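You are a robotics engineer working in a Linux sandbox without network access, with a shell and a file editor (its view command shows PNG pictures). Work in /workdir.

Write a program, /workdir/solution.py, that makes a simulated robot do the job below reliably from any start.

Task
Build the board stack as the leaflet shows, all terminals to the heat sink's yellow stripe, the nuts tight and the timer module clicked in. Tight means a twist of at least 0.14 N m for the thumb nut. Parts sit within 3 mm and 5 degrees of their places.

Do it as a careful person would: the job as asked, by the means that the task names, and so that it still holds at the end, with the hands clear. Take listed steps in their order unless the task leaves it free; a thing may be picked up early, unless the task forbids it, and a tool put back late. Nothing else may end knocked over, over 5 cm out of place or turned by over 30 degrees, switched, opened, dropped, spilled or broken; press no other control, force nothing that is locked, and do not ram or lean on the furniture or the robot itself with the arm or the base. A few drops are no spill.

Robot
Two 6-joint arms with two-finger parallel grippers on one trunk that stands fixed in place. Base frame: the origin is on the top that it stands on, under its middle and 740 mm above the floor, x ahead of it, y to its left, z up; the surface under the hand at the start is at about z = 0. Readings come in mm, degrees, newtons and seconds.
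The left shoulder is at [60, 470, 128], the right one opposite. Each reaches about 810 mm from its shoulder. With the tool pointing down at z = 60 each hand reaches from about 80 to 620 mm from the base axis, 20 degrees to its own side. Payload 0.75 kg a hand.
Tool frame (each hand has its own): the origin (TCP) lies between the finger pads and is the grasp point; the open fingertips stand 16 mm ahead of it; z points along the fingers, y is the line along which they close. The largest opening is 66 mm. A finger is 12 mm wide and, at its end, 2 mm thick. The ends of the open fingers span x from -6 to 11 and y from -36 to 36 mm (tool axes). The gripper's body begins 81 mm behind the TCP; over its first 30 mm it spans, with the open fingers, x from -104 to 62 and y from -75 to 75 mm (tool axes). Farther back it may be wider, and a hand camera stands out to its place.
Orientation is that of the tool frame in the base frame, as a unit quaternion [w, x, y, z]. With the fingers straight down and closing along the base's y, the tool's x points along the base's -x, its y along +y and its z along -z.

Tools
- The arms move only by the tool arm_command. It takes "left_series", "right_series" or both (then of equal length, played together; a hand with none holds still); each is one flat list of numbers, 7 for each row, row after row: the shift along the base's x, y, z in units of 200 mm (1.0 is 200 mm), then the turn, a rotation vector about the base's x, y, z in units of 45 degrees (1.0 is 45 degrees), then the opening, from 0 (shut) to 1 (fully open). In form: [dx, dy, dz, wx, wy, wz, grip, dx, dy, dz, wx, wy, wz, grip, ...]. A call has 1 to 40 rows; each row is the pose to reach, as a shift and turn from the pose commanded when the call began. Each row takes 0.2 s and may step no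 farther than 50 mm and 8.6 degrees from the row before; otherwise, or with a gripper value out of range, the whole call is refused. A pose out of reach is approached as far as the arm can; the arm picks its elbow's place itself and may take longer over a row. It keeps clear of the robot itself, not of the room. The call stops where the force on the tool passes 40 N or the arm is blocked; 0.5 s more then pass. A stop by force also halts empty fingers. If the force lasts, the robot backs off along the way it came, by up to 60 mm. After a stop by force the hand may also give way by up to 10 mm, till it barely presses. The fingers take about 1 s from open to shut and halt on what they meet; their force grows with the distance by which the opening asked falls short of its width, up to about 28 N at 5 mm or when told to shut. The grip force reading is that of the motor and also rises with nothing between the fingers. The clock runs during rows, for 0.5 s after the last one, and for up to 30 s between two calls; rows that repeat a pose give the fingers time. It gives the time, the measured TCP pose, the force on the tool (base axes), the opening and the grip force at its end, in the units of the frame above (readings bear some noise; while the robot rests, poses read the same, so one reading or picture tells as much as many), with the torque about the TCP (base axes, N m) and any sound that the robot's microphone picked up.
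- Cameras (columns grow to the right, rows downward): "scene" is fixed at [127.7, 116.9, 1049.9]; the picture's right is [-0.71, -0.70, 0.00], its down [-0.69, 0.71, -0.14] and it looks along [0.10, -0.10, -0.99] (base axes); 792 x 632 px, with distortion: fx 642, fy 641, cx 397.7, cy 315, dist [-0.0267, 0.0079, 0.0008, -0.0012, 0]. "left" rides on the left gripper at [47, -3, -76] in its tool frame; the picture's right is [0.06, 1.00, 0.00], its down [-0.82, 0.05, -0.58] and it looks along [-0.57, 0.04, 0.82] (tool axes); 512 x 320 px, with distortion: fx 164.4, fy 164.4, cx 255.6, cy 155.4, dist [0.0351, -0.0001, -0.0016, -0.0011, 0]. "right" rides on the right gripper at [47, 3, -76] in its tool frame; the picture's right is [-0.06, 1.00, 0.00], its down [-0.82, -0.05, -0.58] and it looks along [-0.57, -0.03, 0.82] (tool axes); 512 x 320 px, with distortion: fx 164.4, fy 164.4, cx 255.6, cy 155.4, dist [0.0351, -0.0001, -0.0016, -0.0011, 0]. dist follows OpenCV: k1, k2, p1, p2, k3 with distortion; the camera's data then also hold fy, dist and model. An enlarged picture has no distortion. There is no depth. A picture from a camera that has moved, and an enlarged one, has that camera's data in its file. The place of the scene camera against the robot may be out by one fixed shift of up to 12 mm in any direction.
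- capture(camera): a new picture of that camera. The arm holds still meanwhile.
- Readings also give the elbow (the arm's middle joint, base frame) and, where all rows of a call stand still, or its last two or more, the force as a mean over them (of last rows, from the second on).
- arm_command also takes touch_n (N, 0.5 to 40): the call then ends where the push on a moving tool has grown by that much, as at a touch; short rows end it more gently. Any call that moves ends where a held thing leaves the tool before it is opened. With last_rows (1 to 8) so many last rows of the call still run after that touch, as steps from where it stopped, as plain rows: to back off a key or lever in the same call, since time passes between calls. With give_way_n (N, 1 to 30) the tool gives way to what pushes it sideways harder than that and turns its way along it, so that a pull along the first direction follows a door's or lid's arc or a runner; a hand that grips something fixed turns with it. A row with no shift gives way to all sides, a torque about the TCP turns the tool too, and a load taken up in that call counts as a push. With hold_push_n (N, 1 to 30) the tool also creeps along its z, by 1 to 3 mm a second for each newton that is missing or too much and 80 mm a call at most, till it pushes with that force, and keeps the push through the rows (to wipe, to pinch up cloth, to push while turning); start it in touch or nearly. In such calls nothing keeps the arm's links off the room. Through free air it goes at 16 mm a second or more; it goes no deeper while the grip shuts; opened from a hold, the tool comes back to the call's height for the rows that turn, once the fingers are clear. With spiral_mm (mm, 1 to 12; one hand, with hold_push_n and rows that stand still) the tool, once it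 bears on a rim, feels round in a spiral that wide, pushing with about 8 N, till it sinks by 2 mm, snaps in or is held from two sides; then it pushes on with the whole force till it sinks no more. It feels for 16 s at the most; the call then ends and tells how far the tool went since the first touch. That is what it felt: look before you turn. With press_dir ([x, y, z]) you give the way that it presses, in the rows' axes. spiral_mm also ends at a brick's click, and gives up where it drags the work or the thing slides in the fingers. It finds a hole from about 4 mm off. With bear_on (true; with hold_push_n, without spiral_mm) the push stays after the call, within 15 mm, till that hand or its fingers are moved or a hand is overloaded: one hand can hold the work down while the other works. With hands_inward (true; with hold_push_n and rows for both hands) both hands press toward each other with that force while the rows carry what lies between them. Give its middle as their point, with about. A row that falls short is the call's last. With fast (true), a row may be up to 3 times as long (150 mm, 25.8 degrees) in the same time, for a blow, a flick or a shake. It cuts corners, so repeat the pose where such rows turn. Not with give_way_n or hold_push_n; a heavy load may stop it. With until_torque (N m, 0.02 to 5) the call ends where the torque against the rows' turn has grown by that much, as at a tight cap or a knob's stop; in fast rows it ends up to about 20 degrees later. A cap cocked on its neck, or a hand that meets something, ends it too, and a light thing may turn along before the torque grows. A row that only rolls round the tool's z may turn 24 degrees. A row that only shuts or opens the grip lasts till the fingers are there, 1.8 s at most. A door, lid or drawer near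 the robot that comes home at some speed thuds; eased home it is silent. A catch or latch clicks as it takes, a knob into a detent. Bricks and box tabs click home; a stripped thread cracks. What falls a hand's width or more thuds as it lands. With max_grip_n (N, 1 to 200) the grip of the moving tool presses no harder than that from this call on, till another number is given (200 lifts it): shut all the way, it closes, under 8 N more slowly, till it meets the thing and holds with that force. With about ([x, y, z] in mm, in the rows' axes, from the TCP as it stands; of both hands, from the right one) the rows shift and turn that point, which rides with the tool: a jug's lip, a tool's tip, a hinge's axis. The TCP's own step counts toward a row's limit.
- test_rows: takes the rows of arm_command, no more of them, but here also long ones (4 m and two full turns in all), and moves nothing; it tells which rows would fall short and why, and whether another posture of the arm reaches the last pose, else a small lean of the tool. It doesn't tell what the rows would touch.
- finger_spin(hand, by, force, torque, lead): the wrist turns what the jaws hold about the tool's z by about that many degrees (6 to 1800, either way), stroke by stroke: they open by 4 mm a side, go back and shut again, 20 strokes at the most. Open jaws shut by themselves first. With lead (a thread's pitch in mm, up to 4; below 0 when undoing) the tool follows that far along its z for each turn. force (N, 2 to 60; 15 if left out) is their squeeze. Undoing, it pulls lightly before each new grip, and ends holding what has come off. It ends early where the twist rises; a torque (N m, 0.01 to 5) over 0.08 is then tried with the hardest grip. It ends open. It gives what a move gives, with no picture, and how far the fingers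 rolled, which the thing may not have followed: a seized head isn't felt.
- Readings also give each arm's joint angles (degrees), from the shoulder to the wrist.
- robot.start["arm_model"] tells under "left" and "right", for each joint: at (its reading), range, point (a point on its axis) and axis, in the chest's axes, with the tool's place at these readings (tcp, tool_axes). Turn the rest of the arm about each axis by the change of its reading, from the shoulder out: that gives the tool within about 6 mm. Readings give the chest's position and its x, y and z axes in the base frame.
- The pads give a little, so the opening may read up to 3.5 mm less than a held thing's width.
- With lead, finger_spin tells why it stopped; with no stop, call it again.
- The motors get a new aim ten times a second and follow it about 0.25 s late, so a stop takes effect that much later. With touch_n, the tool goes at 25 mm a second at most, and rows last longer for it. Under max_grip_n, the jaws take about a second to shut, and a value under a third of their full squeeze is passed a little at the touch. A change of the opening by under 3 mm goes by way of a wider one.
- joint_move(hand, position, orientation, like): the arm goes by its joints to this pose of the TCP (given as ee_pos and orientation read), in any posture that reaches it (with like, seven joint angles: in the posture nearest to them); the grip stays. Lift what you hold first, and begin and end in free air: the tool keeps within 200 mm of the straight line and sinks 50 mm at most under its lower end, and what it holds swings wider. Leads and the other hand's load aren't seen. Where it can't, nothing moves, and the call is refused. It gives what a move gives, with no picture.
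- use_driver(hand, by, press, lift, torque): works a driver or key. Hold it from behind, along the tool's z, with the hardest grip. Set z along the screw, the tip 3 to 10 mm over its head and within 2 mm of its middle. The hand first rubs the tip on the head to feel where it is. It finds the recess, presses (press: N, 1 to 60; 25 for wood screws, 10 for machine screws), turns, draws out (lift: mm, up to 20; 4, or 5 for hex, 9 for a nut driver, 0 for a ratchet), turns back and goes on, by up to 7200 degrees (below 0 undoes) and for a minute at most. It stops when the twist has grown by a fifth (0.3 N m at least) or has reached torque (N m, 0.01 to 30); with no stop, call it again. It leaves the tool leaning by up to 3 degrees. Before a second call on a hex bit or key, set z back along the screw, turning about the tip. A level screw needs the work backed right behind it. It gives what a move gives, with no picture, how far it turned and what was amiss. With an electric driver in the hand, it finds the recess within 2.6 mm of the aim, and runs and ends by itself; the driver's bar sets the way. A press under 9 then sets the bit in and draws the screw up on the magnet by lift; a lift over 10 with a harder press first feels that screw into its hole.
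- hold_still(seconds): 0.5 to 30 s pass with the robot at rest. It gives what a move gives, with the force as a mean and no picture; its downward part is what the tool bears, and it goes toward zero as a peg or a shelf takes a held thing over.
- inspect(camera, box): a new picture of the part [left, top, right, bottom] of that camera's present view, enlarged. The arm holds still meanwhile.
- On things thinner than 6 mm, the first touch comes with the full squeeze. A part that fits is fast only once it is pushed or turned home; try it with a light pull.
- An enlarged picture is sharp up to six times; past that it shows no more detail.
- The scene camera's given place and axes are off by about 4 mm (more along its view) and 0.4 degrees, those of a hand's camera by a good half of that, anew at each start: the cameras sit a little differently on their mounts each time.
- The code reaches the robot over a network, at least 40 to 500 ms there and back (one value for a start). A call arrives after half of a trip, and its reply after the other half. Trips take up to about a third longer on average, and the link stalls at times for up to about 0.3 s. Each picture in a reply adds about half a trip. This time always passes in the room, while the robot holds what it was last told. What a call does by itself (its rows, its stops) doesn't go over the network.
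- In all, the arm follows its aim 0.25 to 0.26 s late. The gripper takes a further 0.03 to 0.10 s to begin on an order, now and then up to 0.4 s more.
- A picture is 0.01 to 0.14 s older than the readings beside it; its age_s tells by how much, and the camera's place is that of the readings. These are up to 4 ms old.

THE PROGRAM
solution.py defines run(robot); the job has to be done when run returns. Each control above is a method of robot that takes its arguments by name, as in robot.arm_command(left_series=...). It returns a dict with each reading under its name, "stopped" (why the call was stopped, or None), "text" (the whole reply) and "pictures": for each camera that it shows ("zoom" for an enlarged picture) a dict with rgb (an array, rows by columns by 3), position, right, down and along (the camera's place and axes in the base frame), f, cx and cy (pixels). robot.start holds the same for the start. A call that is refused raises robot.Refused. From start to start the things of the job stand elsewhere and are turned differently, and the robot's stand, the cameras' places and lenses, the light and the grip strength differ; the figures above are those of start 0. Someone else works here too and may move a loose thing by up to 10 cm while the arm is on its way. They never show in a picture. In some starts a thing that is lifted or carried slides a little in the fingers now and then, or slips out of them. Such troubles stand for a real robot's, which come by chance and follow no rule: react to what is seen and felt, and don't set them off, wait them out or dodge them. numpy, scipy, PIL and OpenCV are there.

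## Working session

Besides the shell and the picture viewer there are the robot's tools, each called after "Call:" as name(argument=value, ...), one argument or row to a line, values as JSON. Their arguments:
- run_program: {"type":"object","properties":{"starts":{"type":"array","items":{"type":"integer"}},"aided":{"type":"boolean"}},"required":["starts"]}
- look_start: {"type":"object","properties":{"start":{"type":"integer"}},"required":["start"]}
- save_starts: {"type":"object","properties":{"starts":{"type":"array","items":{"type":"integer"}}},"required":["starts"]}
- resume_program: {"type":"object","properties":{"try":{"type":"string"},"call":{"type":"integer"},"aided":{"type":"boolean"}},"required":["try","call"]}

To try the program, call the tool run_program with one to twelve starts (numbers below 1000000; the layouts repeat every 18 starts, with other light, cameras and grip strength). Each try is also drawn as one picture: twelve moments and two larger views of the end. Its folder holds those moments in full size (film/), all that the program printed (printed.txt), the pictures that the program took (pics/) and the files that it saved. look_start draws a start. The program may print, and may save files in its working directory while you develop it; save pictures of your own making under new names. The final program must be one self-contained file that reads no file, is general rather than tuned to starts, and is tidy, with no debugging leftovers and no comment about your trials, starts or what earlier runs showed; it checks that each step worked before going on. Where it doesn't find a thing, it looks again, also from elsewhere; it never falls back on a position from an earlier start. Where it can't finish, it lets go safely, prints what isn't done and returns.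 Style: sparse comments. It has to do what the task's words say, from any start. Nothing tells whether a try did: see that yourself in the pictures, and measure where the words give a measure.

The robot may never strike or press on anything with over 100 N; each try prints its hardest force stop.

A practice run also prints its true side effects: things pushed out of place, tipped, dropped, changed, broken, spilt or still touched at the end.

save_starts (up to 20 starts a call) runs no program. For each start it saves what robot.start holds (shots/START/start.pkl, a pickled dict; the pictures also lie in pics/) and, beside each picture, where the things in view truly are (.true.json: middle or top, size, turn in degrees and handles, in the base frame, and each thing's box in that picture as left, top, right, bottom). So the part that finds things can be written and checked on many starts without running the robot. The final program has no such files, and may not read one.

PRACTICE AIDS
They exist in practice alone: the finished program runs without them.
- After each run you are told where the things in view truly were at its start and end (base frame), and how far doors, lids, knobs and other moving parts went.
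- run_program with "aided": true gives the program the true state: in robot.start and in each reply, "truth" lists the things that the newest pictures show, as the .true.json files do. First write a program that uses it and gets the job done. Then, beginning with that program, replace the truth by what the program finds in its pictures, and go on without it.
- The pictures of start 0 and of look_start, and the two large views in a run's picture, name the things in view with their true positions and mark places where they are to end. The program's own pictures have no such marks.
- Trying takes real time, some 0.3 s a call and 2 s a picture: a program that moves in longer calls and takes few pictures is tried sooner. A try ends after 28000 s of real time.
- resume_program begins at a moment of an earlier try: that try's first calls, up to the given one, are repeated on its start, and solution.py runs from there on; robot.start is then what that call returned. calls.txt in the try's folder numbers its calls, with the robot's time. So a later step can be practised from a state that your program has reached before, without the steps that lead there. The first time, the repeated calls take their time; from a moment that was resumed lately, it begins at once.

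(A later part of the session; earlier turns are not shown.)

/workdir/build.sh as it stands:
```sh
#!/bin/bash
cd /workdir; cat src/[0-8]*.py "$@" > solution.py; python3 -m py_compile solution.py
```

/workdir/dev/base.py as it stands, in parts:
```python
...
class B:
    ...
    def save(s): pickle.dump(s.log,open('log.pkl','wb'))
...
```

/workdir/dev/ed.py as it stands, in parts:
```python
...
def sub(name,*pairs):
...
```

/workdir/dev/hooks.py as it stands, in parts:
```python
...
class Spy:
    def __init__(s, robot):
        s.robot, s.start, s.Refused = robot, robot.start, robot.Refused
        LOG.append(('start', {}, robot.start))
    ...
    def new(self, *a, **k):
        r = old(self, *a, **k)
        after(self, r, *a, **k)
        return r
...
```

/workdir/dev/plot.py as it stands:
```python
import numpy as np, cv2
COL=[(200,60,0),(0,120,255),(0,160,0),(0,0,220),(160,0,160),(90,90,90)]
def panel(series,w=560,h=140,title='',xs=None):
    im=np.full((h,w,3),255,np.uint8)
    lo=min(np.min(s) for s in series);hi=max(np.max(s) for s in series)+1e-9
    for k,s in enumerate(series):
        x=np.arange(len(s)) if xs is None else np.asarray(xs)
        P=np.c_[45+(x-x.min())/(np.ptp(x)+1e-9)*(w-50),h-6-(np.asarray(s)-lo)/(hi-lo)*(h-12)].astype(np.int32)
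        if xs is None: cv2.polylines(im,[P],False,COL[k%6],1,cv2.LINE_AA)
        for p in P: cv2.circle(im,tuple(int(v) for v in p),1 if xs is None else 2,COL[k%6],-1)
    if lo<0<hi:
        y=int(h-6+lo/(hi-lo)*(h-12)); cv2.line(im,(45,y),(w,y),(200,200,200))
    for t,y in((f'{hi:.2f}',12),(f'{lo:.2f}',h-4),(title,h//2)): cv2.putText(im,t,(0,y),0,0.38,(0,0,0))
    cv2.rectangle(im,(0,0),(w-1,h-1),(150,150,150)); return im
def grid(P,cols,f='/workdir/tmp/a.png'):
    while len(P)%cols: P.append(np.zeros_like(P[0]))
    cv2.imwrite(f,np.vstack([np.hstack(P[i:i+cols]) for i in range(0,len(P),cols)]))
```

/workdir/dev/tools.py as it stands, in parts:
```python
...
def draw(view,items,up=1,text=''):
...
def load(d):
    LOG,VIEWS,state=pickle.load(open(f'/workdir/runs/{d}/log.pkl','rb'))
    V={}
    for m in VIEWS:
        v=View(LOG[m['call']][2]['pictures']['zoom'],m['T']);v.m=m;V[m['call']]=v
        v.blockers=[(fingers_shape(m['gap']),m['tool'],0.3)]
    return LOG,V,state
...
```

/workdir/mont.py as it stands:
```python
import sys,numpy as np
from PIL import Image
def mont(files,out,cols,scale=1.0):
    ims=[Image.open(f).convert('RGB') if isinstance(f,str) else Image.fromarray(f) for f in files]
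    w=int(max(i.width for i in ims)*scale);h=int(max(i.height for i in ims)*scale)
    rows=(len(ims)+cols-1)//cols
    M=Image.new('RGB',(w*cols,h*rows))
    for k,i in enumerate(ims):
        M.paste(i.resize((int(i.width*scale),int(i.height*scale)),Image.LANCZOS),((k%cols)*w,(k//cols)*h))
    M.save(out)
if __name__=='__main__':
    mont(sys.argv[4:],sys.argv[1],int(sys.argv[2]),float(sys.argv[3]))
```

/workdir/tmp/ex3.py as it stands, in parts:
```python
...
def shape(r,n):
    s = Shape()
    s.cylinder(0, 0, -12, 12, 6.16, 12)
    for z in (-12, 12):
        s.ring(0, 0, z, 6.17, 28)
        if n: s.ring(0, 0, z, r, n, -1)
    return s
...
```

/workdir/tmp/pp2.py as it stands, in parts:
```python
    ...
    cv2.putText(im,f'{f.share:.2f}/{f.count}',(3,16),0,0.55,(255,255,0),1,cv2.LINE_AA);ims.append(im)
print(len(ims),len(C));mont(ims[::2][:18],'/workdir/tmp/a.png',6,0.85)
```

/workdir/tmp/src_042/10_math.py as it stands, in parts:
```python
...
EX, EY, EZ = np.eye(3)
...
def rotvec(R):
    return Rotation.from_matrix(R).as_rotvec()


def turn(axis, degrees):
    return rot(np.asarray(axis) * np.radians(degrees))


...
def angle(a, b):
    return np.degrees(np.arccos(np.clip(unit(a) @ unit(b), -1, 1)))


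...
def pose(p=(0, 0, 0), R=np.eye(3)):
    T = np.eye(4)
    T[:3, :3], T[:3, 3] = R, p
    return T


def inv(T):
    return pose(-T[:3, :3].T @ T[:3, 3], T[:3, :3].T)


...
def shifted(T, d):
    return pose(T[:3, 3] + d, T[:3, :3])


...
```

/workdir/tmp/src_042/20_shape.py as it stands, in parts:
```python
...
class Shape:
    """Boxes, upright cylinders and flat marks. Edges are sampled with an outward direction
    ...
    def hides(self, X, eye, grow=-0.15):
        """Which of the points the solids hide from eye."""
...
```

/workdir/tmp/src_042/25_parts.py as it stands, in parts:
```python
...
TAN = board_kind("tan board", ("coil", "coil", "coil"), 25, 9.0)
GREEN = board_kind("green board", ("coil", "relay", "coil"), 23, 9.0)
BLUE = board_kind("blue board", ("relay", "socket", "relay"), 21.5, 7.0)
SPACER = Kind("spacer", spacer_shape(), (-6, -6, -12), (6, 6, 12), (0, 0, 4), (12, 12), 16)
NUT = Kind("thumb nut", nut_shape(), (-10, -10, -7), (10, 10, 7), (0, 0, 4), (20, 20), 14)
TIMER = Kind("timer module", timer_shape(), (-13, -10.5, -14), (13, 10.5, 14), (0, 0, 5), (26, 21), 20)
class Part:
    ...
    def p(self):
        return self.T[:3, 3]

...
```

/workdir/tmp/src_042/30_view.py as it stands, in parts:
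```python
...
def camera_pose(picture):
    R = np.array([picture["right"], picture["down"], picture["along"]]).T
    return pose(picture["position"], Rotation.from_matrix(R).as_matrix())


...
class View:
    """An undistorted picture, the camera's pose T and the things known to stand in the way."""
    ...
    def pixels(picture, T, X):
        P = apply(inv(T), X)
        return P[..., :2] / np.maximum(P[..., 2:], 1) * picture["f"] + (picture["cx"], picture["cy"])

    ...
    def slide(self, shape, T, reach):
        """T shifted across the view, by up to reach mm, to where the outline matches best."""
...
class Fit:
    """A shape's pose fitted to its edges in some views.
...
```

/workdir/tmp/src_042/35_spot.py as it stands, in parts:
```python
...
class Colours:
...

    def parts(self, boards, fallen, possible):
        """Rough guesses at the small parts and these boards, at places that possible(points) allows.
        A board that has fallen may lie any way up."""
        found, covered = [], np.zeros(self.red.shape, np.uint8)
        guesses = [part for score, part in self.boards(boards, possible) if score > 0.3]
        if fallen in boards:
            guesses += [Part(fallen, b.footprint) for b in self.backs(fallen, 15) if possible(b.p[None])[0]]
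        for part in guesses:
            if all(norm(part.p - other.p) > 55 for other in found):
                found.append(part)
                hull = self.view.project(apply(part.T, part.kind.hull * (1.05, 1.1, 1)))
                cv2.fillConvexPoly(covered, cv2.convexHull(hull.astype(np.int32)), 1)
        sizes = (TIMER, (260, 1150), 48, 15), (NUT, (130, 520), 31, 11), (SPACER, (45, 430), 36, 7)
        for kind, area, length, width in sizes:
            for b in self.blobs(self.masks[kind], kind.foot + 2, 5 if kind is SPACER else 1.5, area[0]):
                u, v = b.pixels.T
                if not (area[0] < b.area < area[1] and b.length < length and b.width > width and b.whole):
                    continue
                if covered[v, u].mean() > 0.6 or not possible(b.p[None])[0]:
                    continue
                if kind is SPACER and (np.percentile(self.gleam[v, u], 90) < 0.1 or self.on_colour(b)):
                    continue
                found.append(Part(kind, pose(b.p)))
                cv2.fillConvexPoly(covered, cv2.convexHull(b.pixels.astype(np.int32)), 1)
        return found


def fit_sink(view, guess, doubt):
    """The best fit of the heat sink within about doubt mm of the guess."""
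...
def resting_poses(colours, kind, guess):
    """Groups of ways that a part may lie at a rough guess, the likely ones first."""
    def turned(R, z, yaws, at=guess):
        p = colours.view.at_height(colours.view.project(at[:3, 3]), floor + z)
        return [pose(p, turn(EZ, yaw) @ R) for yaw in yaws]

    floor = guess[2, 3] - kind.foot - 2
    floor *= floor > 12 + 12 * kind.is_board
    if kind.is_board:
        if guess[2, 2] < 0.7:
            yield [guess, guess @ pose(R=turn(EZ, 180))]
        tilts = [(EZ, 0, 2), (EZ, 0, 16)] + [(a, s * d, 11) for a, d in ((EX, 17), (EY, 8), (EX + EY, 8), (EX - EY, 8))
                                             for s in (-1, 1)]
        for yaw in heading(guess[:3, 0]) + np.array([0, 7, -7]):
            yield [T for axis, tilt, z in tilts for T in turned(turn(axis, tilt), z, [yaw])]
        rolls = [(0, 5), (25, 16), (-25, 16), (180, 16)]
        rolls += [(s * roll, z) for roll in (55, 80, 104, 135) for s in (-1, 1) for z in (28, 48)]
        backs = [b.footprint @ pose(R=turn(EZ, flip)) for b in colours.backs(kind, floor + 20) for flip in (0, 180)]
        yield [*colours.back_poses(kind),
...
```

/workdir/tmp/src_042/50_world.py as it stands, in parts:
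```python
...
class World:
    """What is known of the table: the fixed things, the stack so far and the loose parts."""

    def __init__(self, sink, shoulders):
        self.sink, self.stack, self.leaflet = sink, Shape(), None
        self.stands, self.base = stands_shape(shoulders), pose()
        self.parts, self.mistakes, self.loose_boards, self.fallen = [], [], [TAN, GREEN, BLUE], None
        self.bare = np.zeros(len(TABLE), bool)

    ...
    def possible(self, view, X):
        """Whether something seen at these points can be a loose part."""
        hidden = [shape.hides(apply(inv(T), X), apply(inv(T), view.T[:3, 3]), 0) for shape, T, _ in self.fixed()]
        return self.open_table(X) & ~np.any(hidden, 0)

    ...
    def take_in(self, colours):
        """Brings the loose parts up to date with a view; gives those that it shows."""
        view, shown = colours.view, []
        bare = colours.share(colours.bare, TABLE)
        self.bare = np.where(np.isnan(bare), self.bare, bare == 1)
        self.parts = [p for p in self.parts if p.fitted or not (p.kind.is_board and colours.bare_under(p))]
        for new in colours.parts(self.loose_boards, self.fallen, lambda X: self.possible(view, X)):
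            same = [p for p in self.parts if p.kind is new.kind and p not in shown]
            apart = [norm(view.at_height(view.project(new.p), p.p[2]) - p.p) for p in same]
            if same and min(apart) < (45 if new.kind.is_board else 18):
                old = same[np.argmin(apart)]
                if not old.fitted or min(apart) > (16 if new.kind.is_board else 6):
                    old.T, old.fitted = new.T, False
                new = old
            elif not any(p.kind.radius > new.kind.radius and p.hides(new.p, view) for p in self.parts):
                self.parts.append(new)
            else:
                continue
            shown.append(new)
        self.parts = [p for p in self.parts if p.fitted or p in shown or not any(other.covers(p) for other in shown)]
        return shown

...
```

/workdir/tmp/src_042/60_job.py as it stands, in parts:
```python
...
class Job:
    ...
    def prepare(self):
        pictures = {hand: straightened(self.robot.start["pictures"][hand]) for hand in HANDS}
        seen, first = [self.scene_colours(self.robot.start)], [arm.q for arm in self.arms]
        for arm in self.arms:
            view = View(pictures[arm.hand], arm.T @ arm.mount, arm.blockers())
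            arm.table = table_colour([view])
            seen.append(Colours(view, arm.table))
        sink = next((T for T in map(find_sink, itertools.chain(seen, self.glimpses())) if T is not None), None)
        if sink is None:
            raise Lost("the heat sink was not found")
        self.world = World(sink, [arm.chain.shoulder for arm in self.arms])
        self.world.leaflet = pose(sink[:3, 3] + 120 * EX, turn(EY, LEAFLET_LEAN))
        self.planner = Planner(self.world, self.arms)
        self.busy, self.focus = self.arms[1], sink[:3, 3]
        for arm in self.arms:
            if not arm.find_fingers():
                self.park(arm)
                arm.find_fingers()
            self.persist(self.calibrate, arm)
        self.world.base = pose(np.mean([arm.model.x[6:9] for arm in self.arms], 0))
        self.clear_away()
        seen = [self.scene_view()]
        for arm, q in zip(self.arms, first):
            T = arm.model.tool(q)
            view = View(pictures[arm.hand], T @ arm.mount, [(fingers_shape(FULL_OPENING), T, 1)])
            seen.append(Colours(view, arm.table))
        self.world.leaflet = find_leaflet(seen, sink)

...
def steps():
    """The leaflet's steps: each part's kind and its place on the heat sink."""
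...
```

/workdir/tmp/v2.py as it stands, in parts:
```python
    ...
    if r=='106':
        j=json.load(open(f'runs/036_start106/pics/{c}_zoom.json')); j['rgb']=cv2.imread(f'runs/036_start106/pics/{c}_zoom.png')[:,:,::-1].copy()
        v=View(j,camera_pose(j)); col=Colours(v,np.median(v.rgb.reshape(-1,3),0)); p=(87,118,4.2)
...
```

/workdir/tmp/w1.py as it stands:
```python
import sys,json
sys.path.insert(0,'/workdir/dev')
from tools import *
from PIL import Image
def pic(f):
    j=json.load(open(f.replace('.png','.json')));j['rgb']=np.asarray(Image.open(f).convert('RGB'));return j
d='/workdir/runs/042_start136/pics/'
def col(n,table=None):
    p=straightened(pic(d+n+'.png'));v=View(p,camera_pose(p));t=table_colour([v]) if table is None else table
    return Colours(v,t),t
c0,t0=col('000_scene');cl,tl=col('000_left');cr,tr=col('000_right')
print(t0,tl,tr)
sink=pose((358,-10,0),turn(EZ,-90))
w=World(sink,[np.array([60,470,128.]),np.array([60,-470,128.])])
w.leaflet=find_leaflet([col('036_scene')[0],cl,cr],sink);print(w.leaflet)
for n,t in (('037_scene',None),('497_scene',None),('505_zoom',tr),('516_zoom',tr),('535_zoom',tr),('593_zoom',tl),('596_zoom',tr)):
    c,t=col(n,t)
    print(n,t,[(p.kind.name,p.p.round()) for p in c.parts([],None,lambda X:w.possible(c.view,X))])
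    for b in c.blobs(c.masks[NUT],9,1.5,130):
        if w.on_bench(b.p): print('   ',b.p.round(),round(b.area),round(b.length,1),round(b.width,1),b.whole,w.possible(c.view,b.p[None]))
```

```bash
cd /workdir && cat >> tmp/w1.py <<'E'
print('---',SPACER.radius,NUT.radius,TIMER.radius)
w.loose_boards=[]
for n,t in (('037_scene',None),('497_scene',None),('505_zoom',tr),('516_zoom',tr)):
    c,t=col(n,t)
    if 'zoom' in n: c.view.T=shifted(c.view.T,(22,5,0))
    else: c.view.T=shifted(c.view.T,(0,-8,0))
    w.take_in(c);print(n,[(p.kind.name,p.p.round()) for p in w.parts if p.p[0]<200 and p.p[1]<-100])
E
python3 tmp/w1.py | sed -n '/---/,$p'
cat > tmp/w2.py <<'E'
import sys,json
sys.path.insert(0,'/workdir/dev')
from tools import *
from PIL import Image
d='/workdir/runs/%s/pics/'%sys.argv[1];a,b,cols,w=map(int,sys.argv[2:6])
fs=[f for f in sorted(glob.glob(d+'*.png')) if a<=int(os.path.basename(f).split('_')[0])<=b]
ims=[]
for f in fs:
    im=np.asarray(Image.open(f).convert('RGB'));k=min(w/im.shape[1],w*.8/im.shape[0])
    im=cv2.resize(im,None,fx=k,fy=k,interpolation=cv2.INTER_AREA);o=np.zeros((int(w*.8)+1,w+1,3),np.uint8);o[:im.shape[0],:im.shape[1]]=im
    cv2.putText(o,os.path.basename(f)[:3],(2,12),0,0.45,(255,255,0),1)
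    ims.append(o)
print(len(ims))
while len(ims)%cols: ims.append(ims[0]*0)
Image.fromarray(np.vstack([np.hstack(ims[i:i+cols]) for i in range(0,len(ims),cols)])).save('/workdir/tmp/a.png')
E
ls runs/042_start135/pics | grep scene.png | tr '\n' ' '; python3 tmp/w2.py 042_start135 305 400 6 260
```

```text
--- 13.416407864998739 12.206555615733702 21.80022935659164
037_scene [('spacer', array([ 111., -295.,   14.])), ('spacer', array([ 167., -286.,   14.])), ('spacer', array([ 185., -129.,   14.])), ('spacer', array([ 118., -126.,   14.]))]
497_scene [('spacer', array([ 111., -295.,   14.])), ('spacer', array([ 167., -287.,   14.])), ('spacer', array([ 185., -129.,   14.])), ('spacer', array([ 118., -126.,   14.]))]
505_zoom [('spacer', array([ 111., -295.,   14.])), ('spacer', array([ 167., -287.,   14.])), ('spacer', array([ 185., -129.,   14.])), ('spacer', array([ 118., -126.,   14.]))]
516_zoom [('spacer', array([ 111., -295.,   14.])), ('spacer', array([ 167., -287.,   14.])), ('spacer', array([ 185., -129.,   14.])), ('spacer', array([ 118., -126.,   14.]))]
000_scene.png 037_scene.png 038_scene.png 063_scene.png 091_scene.png 120_scene.png 147_scene.png 178_scene.png 205_scene.png 231_scene.png 262_scene.png 263_scene.png 291_scene.png 292_scene.png 320_scene.png 335_scene.png 399_scene.png 476_scene.png 20
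```

View /workdir/tmp/a.png

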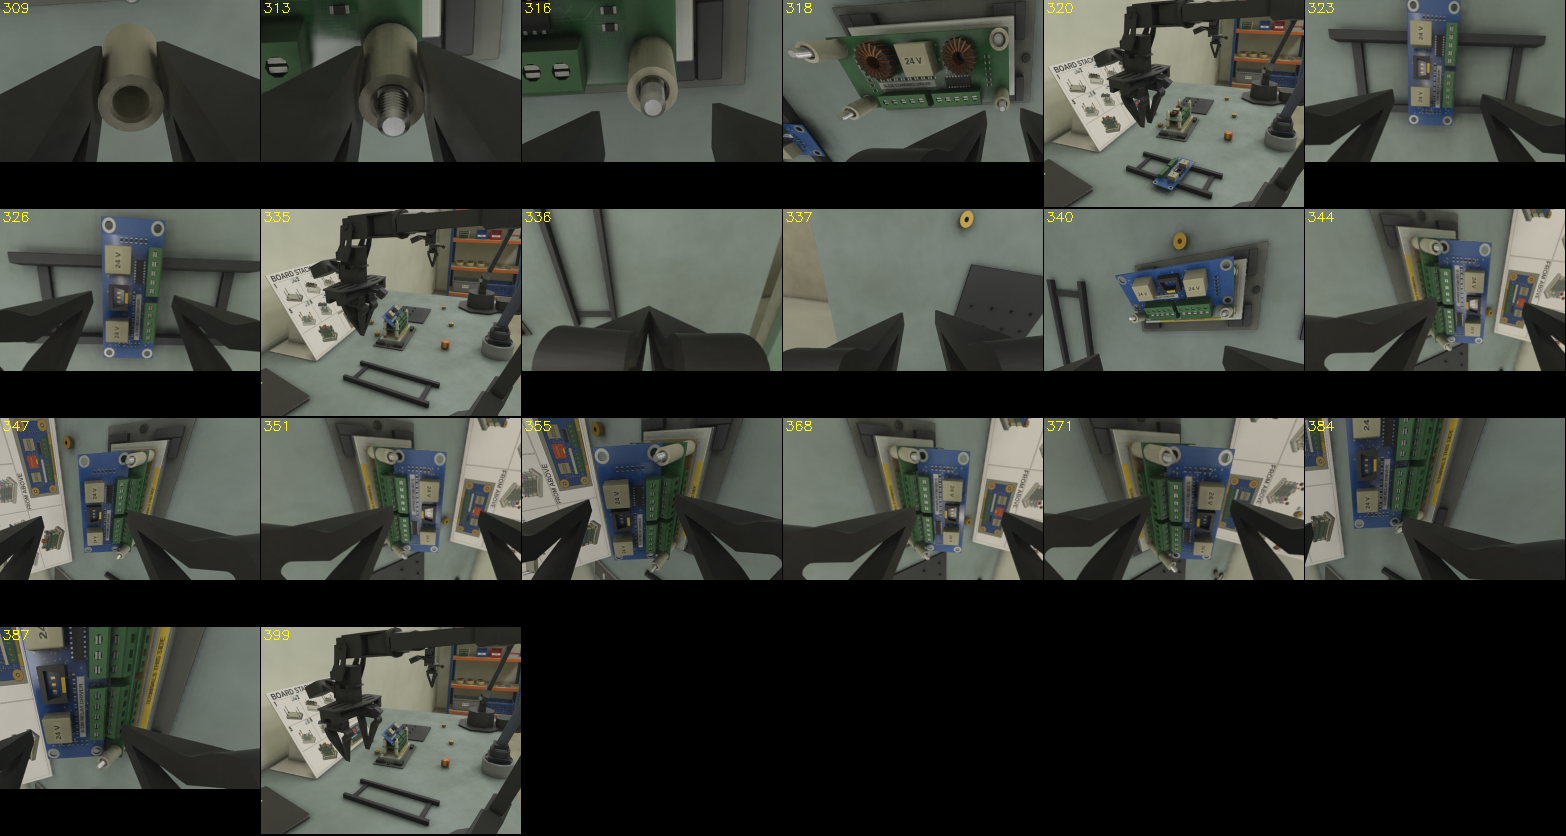

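```bash
cd /workdir && grep -n "loose_boards" -r src dev/*.py | cut -c1-170; cat dev/ed.py; cat dev/sab.py; cat dev/exp1.py; sed -n '172,204p;224,260p' src/25_parts.py; grep -n "^PADS\|^FINGERTIP\|FINGERTIP,.*=\|PADS.*=" src/*.py | head -3
```

```text
src/50_world.py:9:        self.parts, self.mistakes, self.loose_boards, self.fallen = [], [], [TAN, GREEN, BLUE], None
src/50_world.py:20:            self.loose_boards.remove(kind)
src/50_world.py:41:        for new in colours.parts(self.loose_boards, self.fallen, lambda X: self.possible(view, X)):
import glob
def sub(name,*pairs):
    p=glob.glob(f'/workdir/src/{name}*')[0] if '/' not in name else '/workdir/'+name;s=open(p).read()
    for a,b in zip(pairs[::2],pairs[1::2]):
        if isinstance(a,tuple):
            i=s.index(a[0]);j=s.index(a[1],i) if a[1] else len(s);s=s[:i]+b+s[j:]
        else:
            assert a in s,(name,a);s=s.replace(a,b)
    open(p,'w').write(s)
_play, _approaches = Arm.play, Job.approaches
SAB = dict(rng=None, todo=None, armed=None)
def approaches(self, arm, tool, goal, entry):
    if SAB['rng'] is None:
        rng = SAB['rng'] = np.random.default_rng(int(abs(self.world.sink[0, 3]) * 1000))
        SAB['todo'] = {*rng.choice([0, 5, 10], 1, replace=False).tolist(), *rng.choice([11, 12, 13, 14], 1, replace=False).tolist(), *rng.choice([2, 4, 7, 9, 15, 15], 1).tolist()}
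    step = max(SNAPS)
    if step in SAB['todo']:
        SAB['todo'].discard(step); SAB['armed'] = int(SAB['rng'].choice([0, 1], p=[0.8, 0.2]))
    return _approaches(self, arm, tool, goal, entry)
def play(self, qs, opening=None, **options):
    if SAB['armed'] is not None and self.held and len(qs) > 2:
        SAB['armed'] -= 1
        if SAB['armed'] < 0:
            SAB['armed'] = None
            k = int(SAB['rng'].uniform(0.15, 0.97) * len(qs))
            say('SABOTAGE', self.held.kind.name, k, len(qs), options)
            _play(self, qs, [0] * k + [min(self.gap + 8, 66)] * (len(qs) - k), **options)
            return self.grip(0)
    return _play(self, qs, opening, **options)
Arm.play, Job.approaches = play, approaches
def run(robot):
    import traceback
    resumed = 'restore' in globals()
    job = restore(Spy(robot)) if resumed else Job(Spy(robot))
    todo = list(steps())[STEP if resumed else 0:][:globals().get('COUNT', 16)]
    try:
        try:
            if not resumed: job.prepare()
            while todo:
                job.install(*todo[0])
                del todo[0]
                if CLOCK[0] > 2400: raise Lost('dev time limit')
        except (Trouble, Lost) as e:
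            say('FAILED', repr(e)); print('FAILED', repr(e), len(todo))
        job.withdraw(not todo)
    except Exception as e:
        say(traceback.format_exc()[-1200:])
        print(repr(e))
    finally:
        finish(job)
class Kind:
    """A sort of part: its box from low to high, the point where the pads take it, its widths
    along x and y at that point, and the room that the open fingers leave round it."""

    def __init__(self, name, shape, low, high, grip, widths, room, fittings=()):
        self.name, self.shape, self.widths, self.room, self.fittings = name, shape, widths, room, fittings
        self.grip, self.foot, self.top = np.array(grip, float), -low[2], high[2]
        self.is_board, self.is_round = bool(fittings), widths[0] == widths[1]
        self.spins = range(0, 360, 15 if self.is_round else 180 if self.is_board else 90)
        grid = np.array(list(itertools.product(*(np.linspace(a, b, 2 + int((b - a) / 12))
                                                 for a, b in zip(low, high)))))
        if self.is_round:
            grid = np.array([turn(EZ, a) @ (high[0], 0, z) for a in range(0, 360, 30) for z in (low[2], high[2])])
        self.hull, self.radius = grid, norm(grid, axis=1).max()

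    def width(self, direction):
        return self.widths[int(abs(direction[1]) > abs(direction[0]))]


def board_kind(name, fittings, far_face, height):
    return Kind(name, board_shape(fittings), (-70, -29, -PCB), (70, 29, 16),
                (0, (far_face - 26.6) / 2, height), (140, far_face + 26.6), 18, fittings)


SINK, STUD_TIP, PAD, LEAFLET, WALL = sink_shape(), stud_tip_shape(), pad_shape(), leaflet_shape(), wall_shape()
TAN = board_kind("tan board", ("coil", "coil", "coil"), 25, 9.0)
GREEN = board_kind("green board", ("coil", "relay", "coil"), 23, 9.0)
BLUE = board_kind("blue board", ("relay", "socket", "relay"), 21.5, 7.0)
SPACER = Kind("spacer", spacer_shape(), (-6, -6, -12), (6, 6, 12), (0, 0, 4), (12, 12), 16)
NUT = Kind("thumb nut", nut_shape(), (-10, -10, -7), (10, 10, 7), (0, 0, 4), (20, 20), 14)
TIMER = Kind("timer module", timer_shape(), (-13, -10.5, -14), (13, 10.5, 14), (0, 0, 5), (26, 21), 20)



src/25_parts.py:7:FINGERTIP, PADS, FULL_OPENING = np.array([3.5, 0.0, 16.0]), np.array([2.7, 0.0, 11.0]), 66.0
```

```bash
cd /workdir && cat dev/l.sh; dev/l.sh 041_start131 258 312 150 | head -60; python3 dev/show.py 0.5 4 041_start131 2>&1 | tail -1; cat dev/show.py
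```

```text
#!/bin/bash
# l.sh RUN c0 c1 [width]
awk -v a=$2 -v b=$3 '{c=substr($2,2)+0} c>=a && c<=b' /workdir/runs/$1/say.txt | sed -E 's/ +/ /g; s/\[ /[/g; s/arm_command stopped //' | grep -v BEND | cut -c1-${4:-130}
 424.2 c258 glide [-0.7 -0.9 -2. 0.5 0.1 0.1] F [0.3, 0.4, 2.7] gap 27.30
 425.5 c259 grip 0.00 -> 10.50 32.60
 427.0 c260 glide [-1. -0.4 -3.1 0.3 0.2 -0.2] F [0.5, -0.3, -3.6] gap 10.50
 427.0 c260 SABOTAGE spacer 16 18 {'fast': True}
 432.4 c262 TROUBLE Slip('the spacer has fallen') 
 435.3 c264 glide [-1.7 -0.3 -5.5 -0.4 0.6 0. ] F [-1.0, -2.1, -3.3] gap 0.00
 438.2 c265 move right [305. -418. 210.] [0.52 -0.94 -2.08 0.07 0.08 -0.2 ]
 438.2 c266 SCENE
 438.2 c266 saw tim[345. -340.] thu[184. -244.] thu[202. -167.] thu[190. -92.] spa[181. -253.] spa[386. -107.] spa[418. -79.] spa[204. -174.] spa[268.
 438.2 c266 newcomers spacer [537. -1123.] [524. -966.] [888. 191.] [500. 93.] [349. 12.] [260. 80.]
 441.9 c267 move left [272. 66. 100.] [0.96 -2.97 0.81 -0.55 -0.44 0.23]
 441.9 c268 saw
 441.9 c268 fit_part spacer 0.73 40 [258.5 95.1 11.7] yaw -173.4 tilt 88.5 TRUTH spacer [286.0, 102.0, 46.0] yaw -3.0 tilt 0
 445.8 c269 move left [273. 63. 167.] [1.43 -2.68 -4.41 0.31 0.1 -0.15]
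 445.8 c270 saw
 447.5 c271 move left [272. 66. 150.] [-0.31 -0.83 -4.82 0.24 0.04 0.11]
 447.5 c272 saw
 447.5 c272 fit_part spacer 0.77 43 [258.8 94.7 11.8] yaw -173.2 tilt 89.1 TRUTH spacer [286.0, 102.0, 46.0] yaw -3.0 tilt 0
 450.2 c273 move left [272. 66. 167.] [0.94 -1.67 2.79 -0.43 -0.28 -0.01]
 450.2 c274 saw
 452.8 c275 move left [325. 95. 172.] [0.55 -2.22 -5.19 0.37 0.32 -0.28]
 452.8 c276 saw
 452.8 c276 fit_part spacer 0.72 46 [282.8 98.6 85.7] yaw -93.1 tilt 90.2 TRUTH spacer [301.0, 79.0, 67.0] yaw -178.0 tilt 90
 457.6 c277 move left [326. 93. 239.] [1.72 -0.32 1.85 -0.28 -0.06 0.27]
 457.6 c278 saw blu[244. 268.] spa[265. -98.]
 460.2 c279 move left [304. 123. 222.] [0.67 -1.09 -3.39 0.19 0.09 -0.12]
 460.2 c280 saw
 460.2 c280 fit_part spacer 0.62 34 [294.5 83.6 85.6] yaw 95.6 tilt 89.9 TRUTH spacer [301.0, 79.0, 67.0] yaw -178.0 tilt 90
 464.5 c281 move left [305. 122. 239.] [1.23 0.35 2.44 -0.08 -0.3 0.22]
 464.5 c282 saw
 467.3 c283 move left [467. 132. 97.] [1.23 2.01 -1.09 0.11 -0.25 -0.28]
 467.3 c284 saw
 467.3 c284 fit_part spacer 0.67 44 [497.8 104.8 12.3] yaw 173.3 tilt 89.4 TRUTH spacer [330.0, 103.0, 46.0] yaw 100.0 tilt 0
 472.7 c285 move left [468. 134. 164.] [1.68 1.72 -7.59 0.39 0.16 -0. ]
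 472.7 c286 saw
 474.4 c287 move left [467. 132. 147.] [0.73 1.44 -5.73 0.14 0.27 0.13]
 474.4 c288 saw
 474.4 c288 fit_part spacer 0.72 46 [498. 101.1 5. ] yaw 7.4 tilt 85.2 TRUTH spacer [330.0, 103.0, 46.0] yaw 100.0 tilt 0
 479.2 c289 move left [468. 133. 164.] [-0.91 0.14 -3.44 0.17 0.03 -0.17]
 479.2 c290 saw
 482.9 c291 move left [304. 418. 210.] [0.76 0.13 1.65 -0.05 -0.45 0.28]
 487.7 c293 grip 66.00 -> 66.30 0.00
 487.7 c293 move right [278. 103. 144.] [-5.45 1.54 0.04 -0.07 0.43 -0.02]
 490.4 c295 move right [265. 69. 174.] [1.13 -0.7 -0.24 -0.12 -0.3 -0.18]
 494.3 c297 move right [254. 39. 174.] [-0.52 0.73 -9.02 -0.1 0.48 0.13]
 494.3 c298 plan spacer [459. -225. 14.] right 4.44 leans 30 30 [278. 103. 87.]
 497.2 c299 move right [442. -221. 81.] [1.46 1.14 -3.45 0.31 0.05 0.06]
 497.2 c300 saw
 497.2 c300 fit_part spacer NONE [459.1 -225.2 14. ] yaw 0.0 tilt 0.0 TRUTH thumb nut [463.0, -224.0, 7.0] yaw 121.0 tilt 0
 500.8 c301 move right [444. -220. 164.] [1.36 0.43 -5.76 0.07 0.42 -0.1 ]
 500.8 c302 saw thu[461. -219.]
 500.8 c302 TROUBLE Mistake('the spacer was not where it was expected') 0.25/17 0.24/16 0.21/15
 500.8 c302 plan spacer [235. -290. 14.] right 4.98 leans 30 30 [278. 103. 87.]
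 503.7 c303 move right [218. -290. 81.] [-0.33 -2.7 2.04 0.3 0.24 -0.16]
 503.7 c304 saw
 503.7 c304 fit_part spacer NONE [235.2 -289.7 14. ] yaw 0.0 tilt 0.0 TRUTH thumb nut [180.0, -241.0, 7.0] yaw -38.0 tilt 0
 507.6 c305 move right [217. -292. 164.] [-2.31 -1.66 0.83 0.77 0.18 -0.07]
 507.6 c306 saw tim[340. -337.] thu[459. -221.] spa[408. -70.]
 507.6 c306 TROUBLE Mistake('the spacer was not where it was expected') 
 507.6 c306 plan spacer [181. -253. 14.] right 7.85 leans 20 20 [279. 104. 87.]
ValueError: max() iterable argument is empty
import sys; sys.path.insert(0,'/workdir/dev')
from tools import *
KINDS = {k.name: k for k in (TAN, GREEN, BLUE, SPACER, NUT, TIMER)}
ims=[];scale=float(sys.argv[1]);cols=int(sys.argv[2])
for a in sys.argv[3:]:
    if '_' in a: LOG,V,st=load(a);continue
    k=int(a.rstrip('r'));F=[f for f in st['fits'] if f[0]==k];F=[max(F,key=lambda f:f[3])] if F and a[-1]!='r' else []
    if k in V: ims.append(draw(V[k],[(KINDS[f[1]].shape,f[2]) for f in F],1,f'{k} '+' '.join(f'{f[3]:.2f}' for f in F)))
    elif LOG[k][2].get('pictures'): ims.append(list(LOG[k][2]['pictures'].values())[0]['rgb'])
mont(ims,'/workdir/tmp/a.png',cols,scale)
```

```bash
cd /workdir && python3 - <<'E'
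import sys;sys.path.insert(0,'dev')
from ed import sub
sub('50','''    def __init__(self, sink, shoulders):
        self.sink, self.stack, self.leaflet = sink, Shape(), None
''','''    def __init__(self, sink, shoulders, loose):
        self.sink, self.stack, self.leaflet = sink, Shape(), None
''','self.parts, self.mistakes, self.loose_boards, self.fallen = [], [], [TAN, GREEN, BLUE], None','self.parts, self.mistakes, self.loose, self.fallen = [], [], loose, None',
'''        if kind.is_board:
            self.loose_boards.remove(kind)
''','''        self.loose.remove(kind)
        if kind not in self.loose:
''','colours.parts(self.loose_boards,','colours.parts(self.loose,',
'''            elif not any(p.kind.radius > new.kind.radius and p.hides(new.p, view) for p in self.parts):
''','''            elif not any(p.kind.radius > new.kind.radius and p.hides(new.p, view)
                         for p in self.parts if p.kind.is_board or p in shown):
''')
sub('35','''    def parts(self, boards, fallen, possible):
        """Rough guesses at the small parts and these boards, at places that possible(points) allows.
        A board that has fallen may lie any way up."""
        found, covered = [], np.zeros(self.red.shape, np.uint8)
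''','''    def parts(self, kinds, fallen, possible):
        """Rough guesses at parts of these kinds, at places that possible(points) allows.
        A board that has fallen may lie any way up."""
        found, covered, boards = [], np.zeros(self.red.shape, np.uint8), [kind for kind in kinds if kind.is_board]
''','''                cv2.fillConvexPoly(covered, cv2.convexHull(b.pixels.astype(np.int32)), 1)
        return found
''','''                cv2.fillConvexPoly(covered, cv2.convexHull(b.pixels.astype(np.int32)), 1)
        return [part for part in found if part.kind in kinds]
''')
sub('60','World(sink, [arm.chain.shoulder for arm in self.arms])','World(sink, [arm.chain.shoulder for arm in self.arms], [kind for kind, _ in steps()])')
E
./build.sh; python3 dev/lint.py; python3 dev/show.py 0.8 3 041_start131 276r 280r 278r 272 288 266; grep -n "World\b\|world\.\|parts" dev/hooks.py | cut -c1-200
```

```text
unused globals ['run']
unused attrs ['__lt__']
unknown attrs ['FIRM', 'LIGHT', 'LOOSE', 'REACH']
long lines 0
48:    state = dict(arms=[(a.model.x, a.model.sightings, a.mount, a.table) for a in job.arms], sink=job.world and job.world.sink, leaflet=job.world and job.world.leaflet)
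78:wrap_method(Job, 'prepare', lambda j, r: say('PREPARED', P(j.world.sink), 'leaflet', P(j.world.leaflet), *[f'{p.kind.name[:3]}{p.p[:2].round()}' for p in j.world.parts]))
79:wrap_method(World, 'take_in', lambda w, r, c: say('  saw', *[f'{p.kind.name[:3]}{p.p[:2].round()}' for p in r]))
104:        parts=[(p.kind.name, p.T, p.fitted) for p in w.parts], busy=job.busy and job.busy.hand))
114:    state = dict(arms=[(a.model.x, a.model.sightings, a.mount, a.table) for a in job.arms], sink=job.world and job.world.sink, leaflet=job.world and job.world.leaflet, fits=FITS, snaps=SNAPS)
```

View /workdir/tmp/a.png

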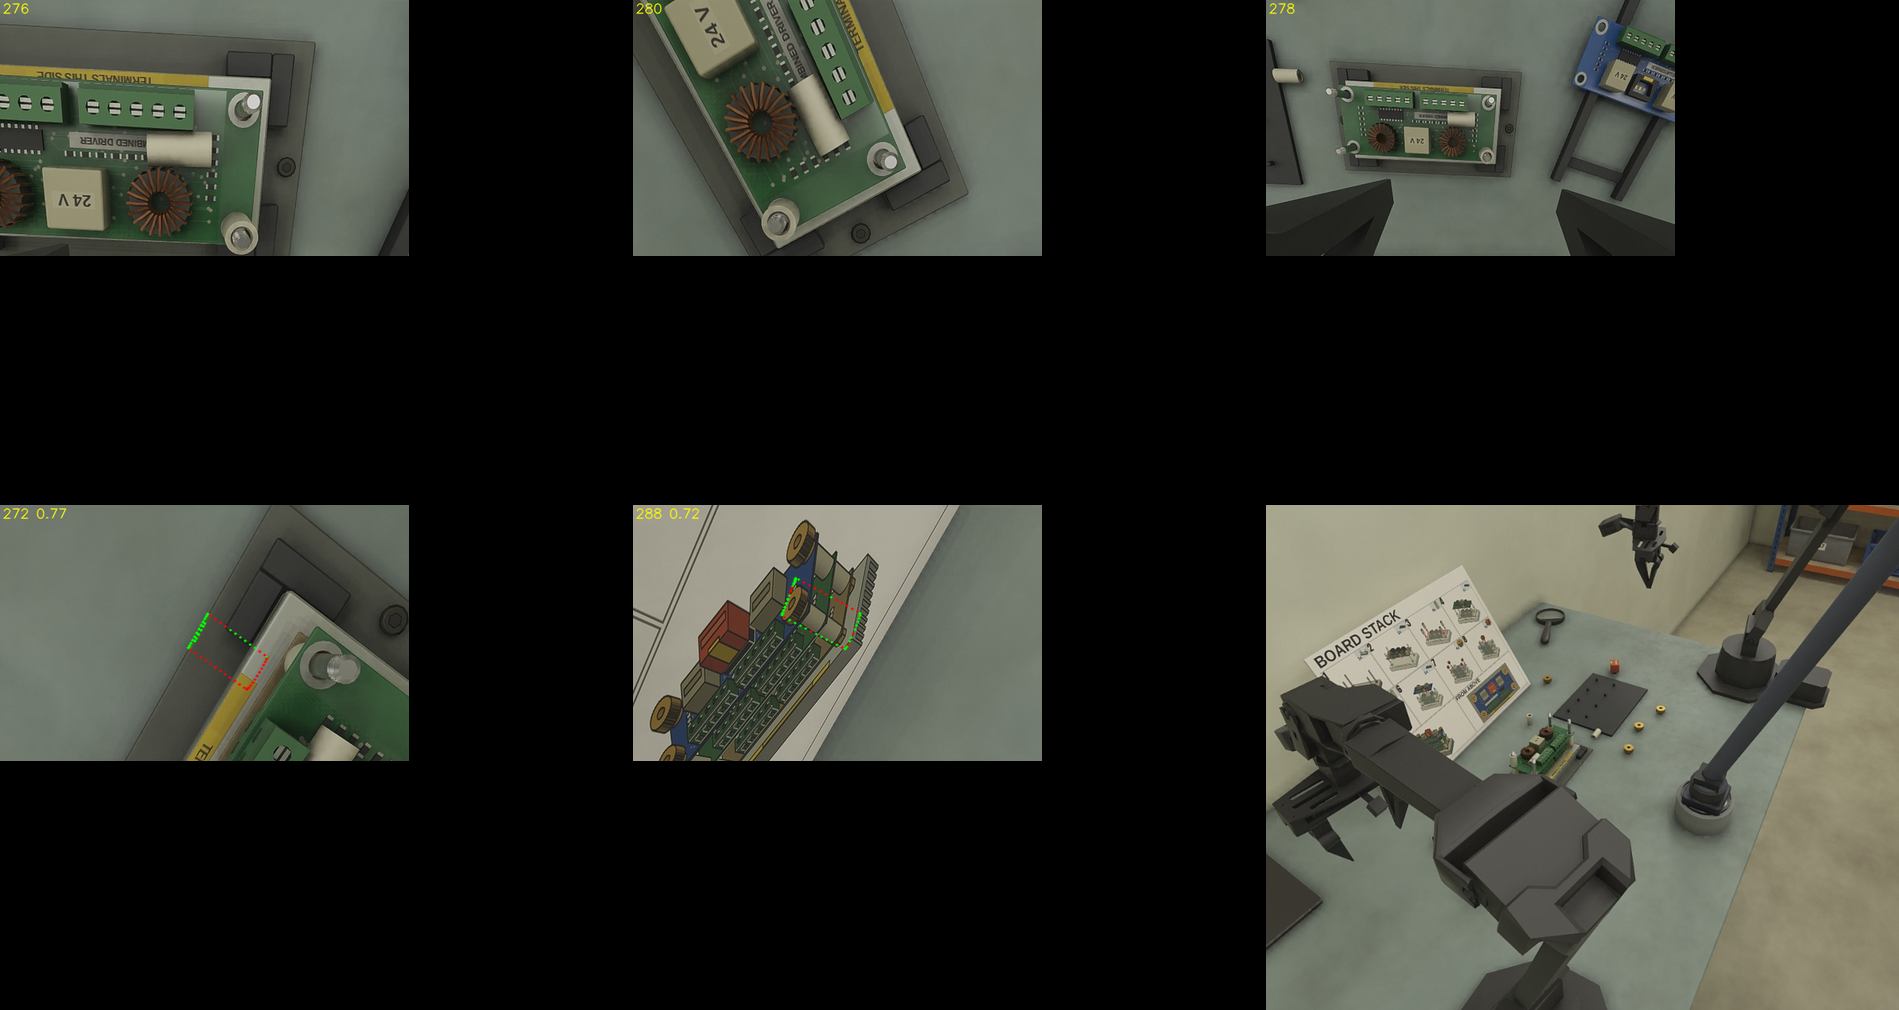

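```bash
cd /workdir && cat > tmp/w3.py <<'E'
import sys,json
sys.path.insert(0,'/workdir/dev')
from tools import *
from PIL import Image
def pic(f):
    j=json.load(open(f.replace('.png','.json')));j['rgb']=np.asarray(Image.open(f).convert('RGB'));return j
d='/workdir/runs/042_start135/pics/'
sink=pose((358.5,-9.5,0),turn(EZ,-90))
ims=[]
for n in ('340','344','355','371','387'):
    p=pic(d+n+'_zoom.png');v=View(p,camera_pose(p))
    best=None
    for roll in (25,35,45):
      for dx in (-15,0,15):
        T=sink@pose((0,8+dx,88),turn(EX,roll))
        f=Fit([v],BLUE.shape,T,(25,25,25,12,12,10),5,v.slide(BLUE.shape,T,25));f=Fit([v],BLUE.shape,T,(25,25,25,12,12,10),2,f.T)
        if not best or f.score>best.score: best=f
    s=fit_sink(v,sink,30)
    R=inv(s.T)@best.T
    print(n,round(best.share,2),best.T[:3,3],angle(best.T[:3,2],EZ),'sink',round(s.share,2),s.T[:3,3],R[:3,3],np.degrees(rotvec(R[:3,:3])))
    ims.append(draw(v,[(BLUE.shape,best.T)],1,n))
ims.append(pic(d+'399_scene.png')['rgb'][260:420,240:440].repeat(2,0).repeat(2,1))
mont(ims,'/workdir/tmp/a.png',3,1.0)
E
python3 tmp/w3.py; sed -n '/def descend/,/def line_up/p;/def reach/,/^$/p' src/45_arm.py | head -70; sed -n 286,299p src/60_job.py; grep -n "def gripper_balls" -A16 src/25_parts.py;  grep -n "def board_shape" -A28 src/25_parts.py
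```

```text
340 0.91 [362.88   3.34  92.18] 41.79665208489422 sink 0.58 [356.74   6.14   6.34] [ 0.47  7.44 85.78] [40.87  0.72 -0.27]
344 0.9 [364.49  -0.91  78.44] 36.8469819213245 sink 0.45 [350.64   2.41  -8.49] [ 3.9   5.94 87.8 ] [42.02  1.17 -0.22]
355 0.86 [356.26   2.99  85.67] 40.14994247198608 sink 0.47 [347.26  -3.23  -7.01] [-7.86  2.78 92.95] [44.03  0.64  0.29]
371 0.88 [369.96   0.43  79.8 ] 39.287677668605504 sink 0.37 [359.44   0.9   -8.96] [ 4.12 13.86 88.2 ] [37.11  3.39 -0.39]
387 0.93 [359.47   2.32  84.15] 40.61174644255768 sink 0.56 [349.47  -1.78  -1.58] [-9.67  7.86 85.51] [42.15 -2.5   0.33]
    def descend(self, goal):
        """Glides down through free air from a settled pose, and learns the joints' play from where it ends."""
        q = self.model.angles(goal)
        way = np.sign(q - self.q) * (np.abs(q - self.q) > np.radians(0.4))
        self.keep_free(self.glide(goal, 8))
        self.slack = np.clip(self.slack - 0.2 * way * (self.q - q), 0.3 * self.FRICTION, 1.3 * self.FRICTION)

    def settle(self, goal, miss=lambda: 0, tries=4):
        """Shakes the friction out of the joints till the tool rests at goal, with miss() under 1."""
        q = self.model.angles(goal)
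        for _ in range(tries):
            self.keep_free(self.play([*self.line(goal, 30)[:-1], *(q + self.SHAKE), q]))
            self.anchor(q)
            if miss() < 1:
                break
            self.unsure += 0.1

    def miss(self, goal, within, axes=None):
        """How far the tool is from goal, as a share of what is allowed along each of its axes."""
        return norm(offset(self.T, goal)[:3] @ (goal[:3, :3] if axes is None else axes) / within)

    def reach(self, goal, within):
    def reach(self, goal, within):
        """Settles at goal unless the tool is near enough; tells the miss."""
        """Settles at goal unless the tool is near enough; tells the miss."""
        if self.miss(goal, within) > 1:
        if self.miss(goal, within) > 1:
            self.settle(goal, lambda: self.miss(goal, within))
            self.settle(goal, lambda: self.miss(goal, within))
        return self.miss(goal, within)
        return self.miss(goal, within)


    def line_up(self, goal, within):
        overlap = 8 - arm.zone_gap(apply(part.home, kind.hull)).min()
        if overlap > 0:
            arm.glide(shifted(arm.T, 1.3 * overlap * unit((arm.T[:3, 3] - arm.chain.shoulder) * (1, 1, 0)) + 5 * EZ), 8)
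        arm.glide(self.raised(arm, max(45, self.world.headroom(apply(part.home, kind.hull)))))
        return move

    def check_hold(self, arm):
        """Measures how the part sits in the fingers."""
        part, kind = arm.held, arm.held.kind
        view = arm.look(apply(arm.T @ part.T, kind.hull * (1 + 7 / kind.radius)))
        view.blockers = [view.blockers[0], (SINK, self.world.sink, 0.5)]
        pivot, fit = arm.T @ pose(apply(part.T, part.grip)), refit(view, kind, arm.T @ part.T, 3)
        for doubt, swings in ((3, (-5, 5, -11, 11)), (8, (0, -10, 10, -20, 20, -30, 30)), (3, (0, -5, 5))):
            fits = [refit(view, kind, pivot @ pose(R=turn(EY, a)) @ inv(pivot) @ fit.T, doubt, 5) for a in swings]
130:def gripper_balls(gap):
131-    """Rows of x, y, z and radius that cover the gripper; the first two are its camera."""
132-    balls = [(53, 0, -79, 15), (35, 0, -84, 9), (-50, 0, -135, 16)]
133-    for back in (1.2, 3.5, 6.5, 10, 15, 21, 28, 36, 45, 55, 66):
134-        x, half, inner, outer = finger_section(back)
135-        r = (outer - inner) / 2
136-        for side, across in itertools.product((-1, 1), (-1, 0, 1)):
137-            balls.append((x + across * (half - 0.7 * r), side * (gap / 2 + inner + r), 16 - back, r))
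138-    balls += [(x, y, -97, 18) for x in (-10, 12) for y in range(-63, 64, 18)]
139-    balls += [(x, y, z, 21) for x, z in ((-80, -135), (-97, -124)) for y in (-10, 10)]
140-    balls += [(0, 0, z, 38) for z in (-135, -170, -205)]
141-    return np.array(balls, float)
142-
143-
144-def leaflet_shape():
145-    """The sheet, in a frame at the middle of its foot with z up the page."""
146-    s = Shape()
28:def board_shape(fittings):
29-    s = Shape()
30-    s.box(0, 0, -PCB, 0, 140, 58)
31-    s.rect(0, 0, 0, 140, 58, 22, 10, far_only=True)
32-    s.rect(0, 0, -PCB, 140, 58, 22, 10)
33-    s.rect(-21, -8.5, 0, 50.3, 5.7, 10, 2, 1)
34-    s.rect(25, -7.7, 1, 22, 7.5, 5, 2, -1)
35-    for x, y in STUDS:
36-        s.ring(x, y, 0, 6.05, 14, 1)
37-        s.ring(x, y, 0, 3.45, 10)
38-    for x in (-23.5, 23.5):
39-        s.box(x, -20.3, 0, 11.7, 41.2, 12.6)
40-        s.rect(x, -20.3, 11.7, 41.2, 12.6, 8, 3)
41-    for x, fitting in zip(FITTINGS_X, fittings):
42-        if fitting == "coil":
43-            s.cylinder(x, 12, 0, 15, 13)
44-        elif fitting == "relay":
45-            s.box(x, 12, 0, 15.7, 21.9, 21.9)
46-            s.rect(x, 12, 15.7, 21.9, 21.9, 5, 5, 1)
47-        else:
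48-            s.box(x, SOCKET_Y, 0, SOCKET_TOP, 25, 19)
49-            s.rect(x, SOCKET_Y, SOCKET_TOP, 25, 19, 6, 5)
50-            s.rect(x, 4, SOCKET_TOP, 10.2, 2.9, 5, 2, 1)
51-    s.frame_boxes()
52-    for x, y in STUDS:
53-        s.frame.ring(x, y, -PCB, 3.45, 10)
54-    return s
55-
56-
```

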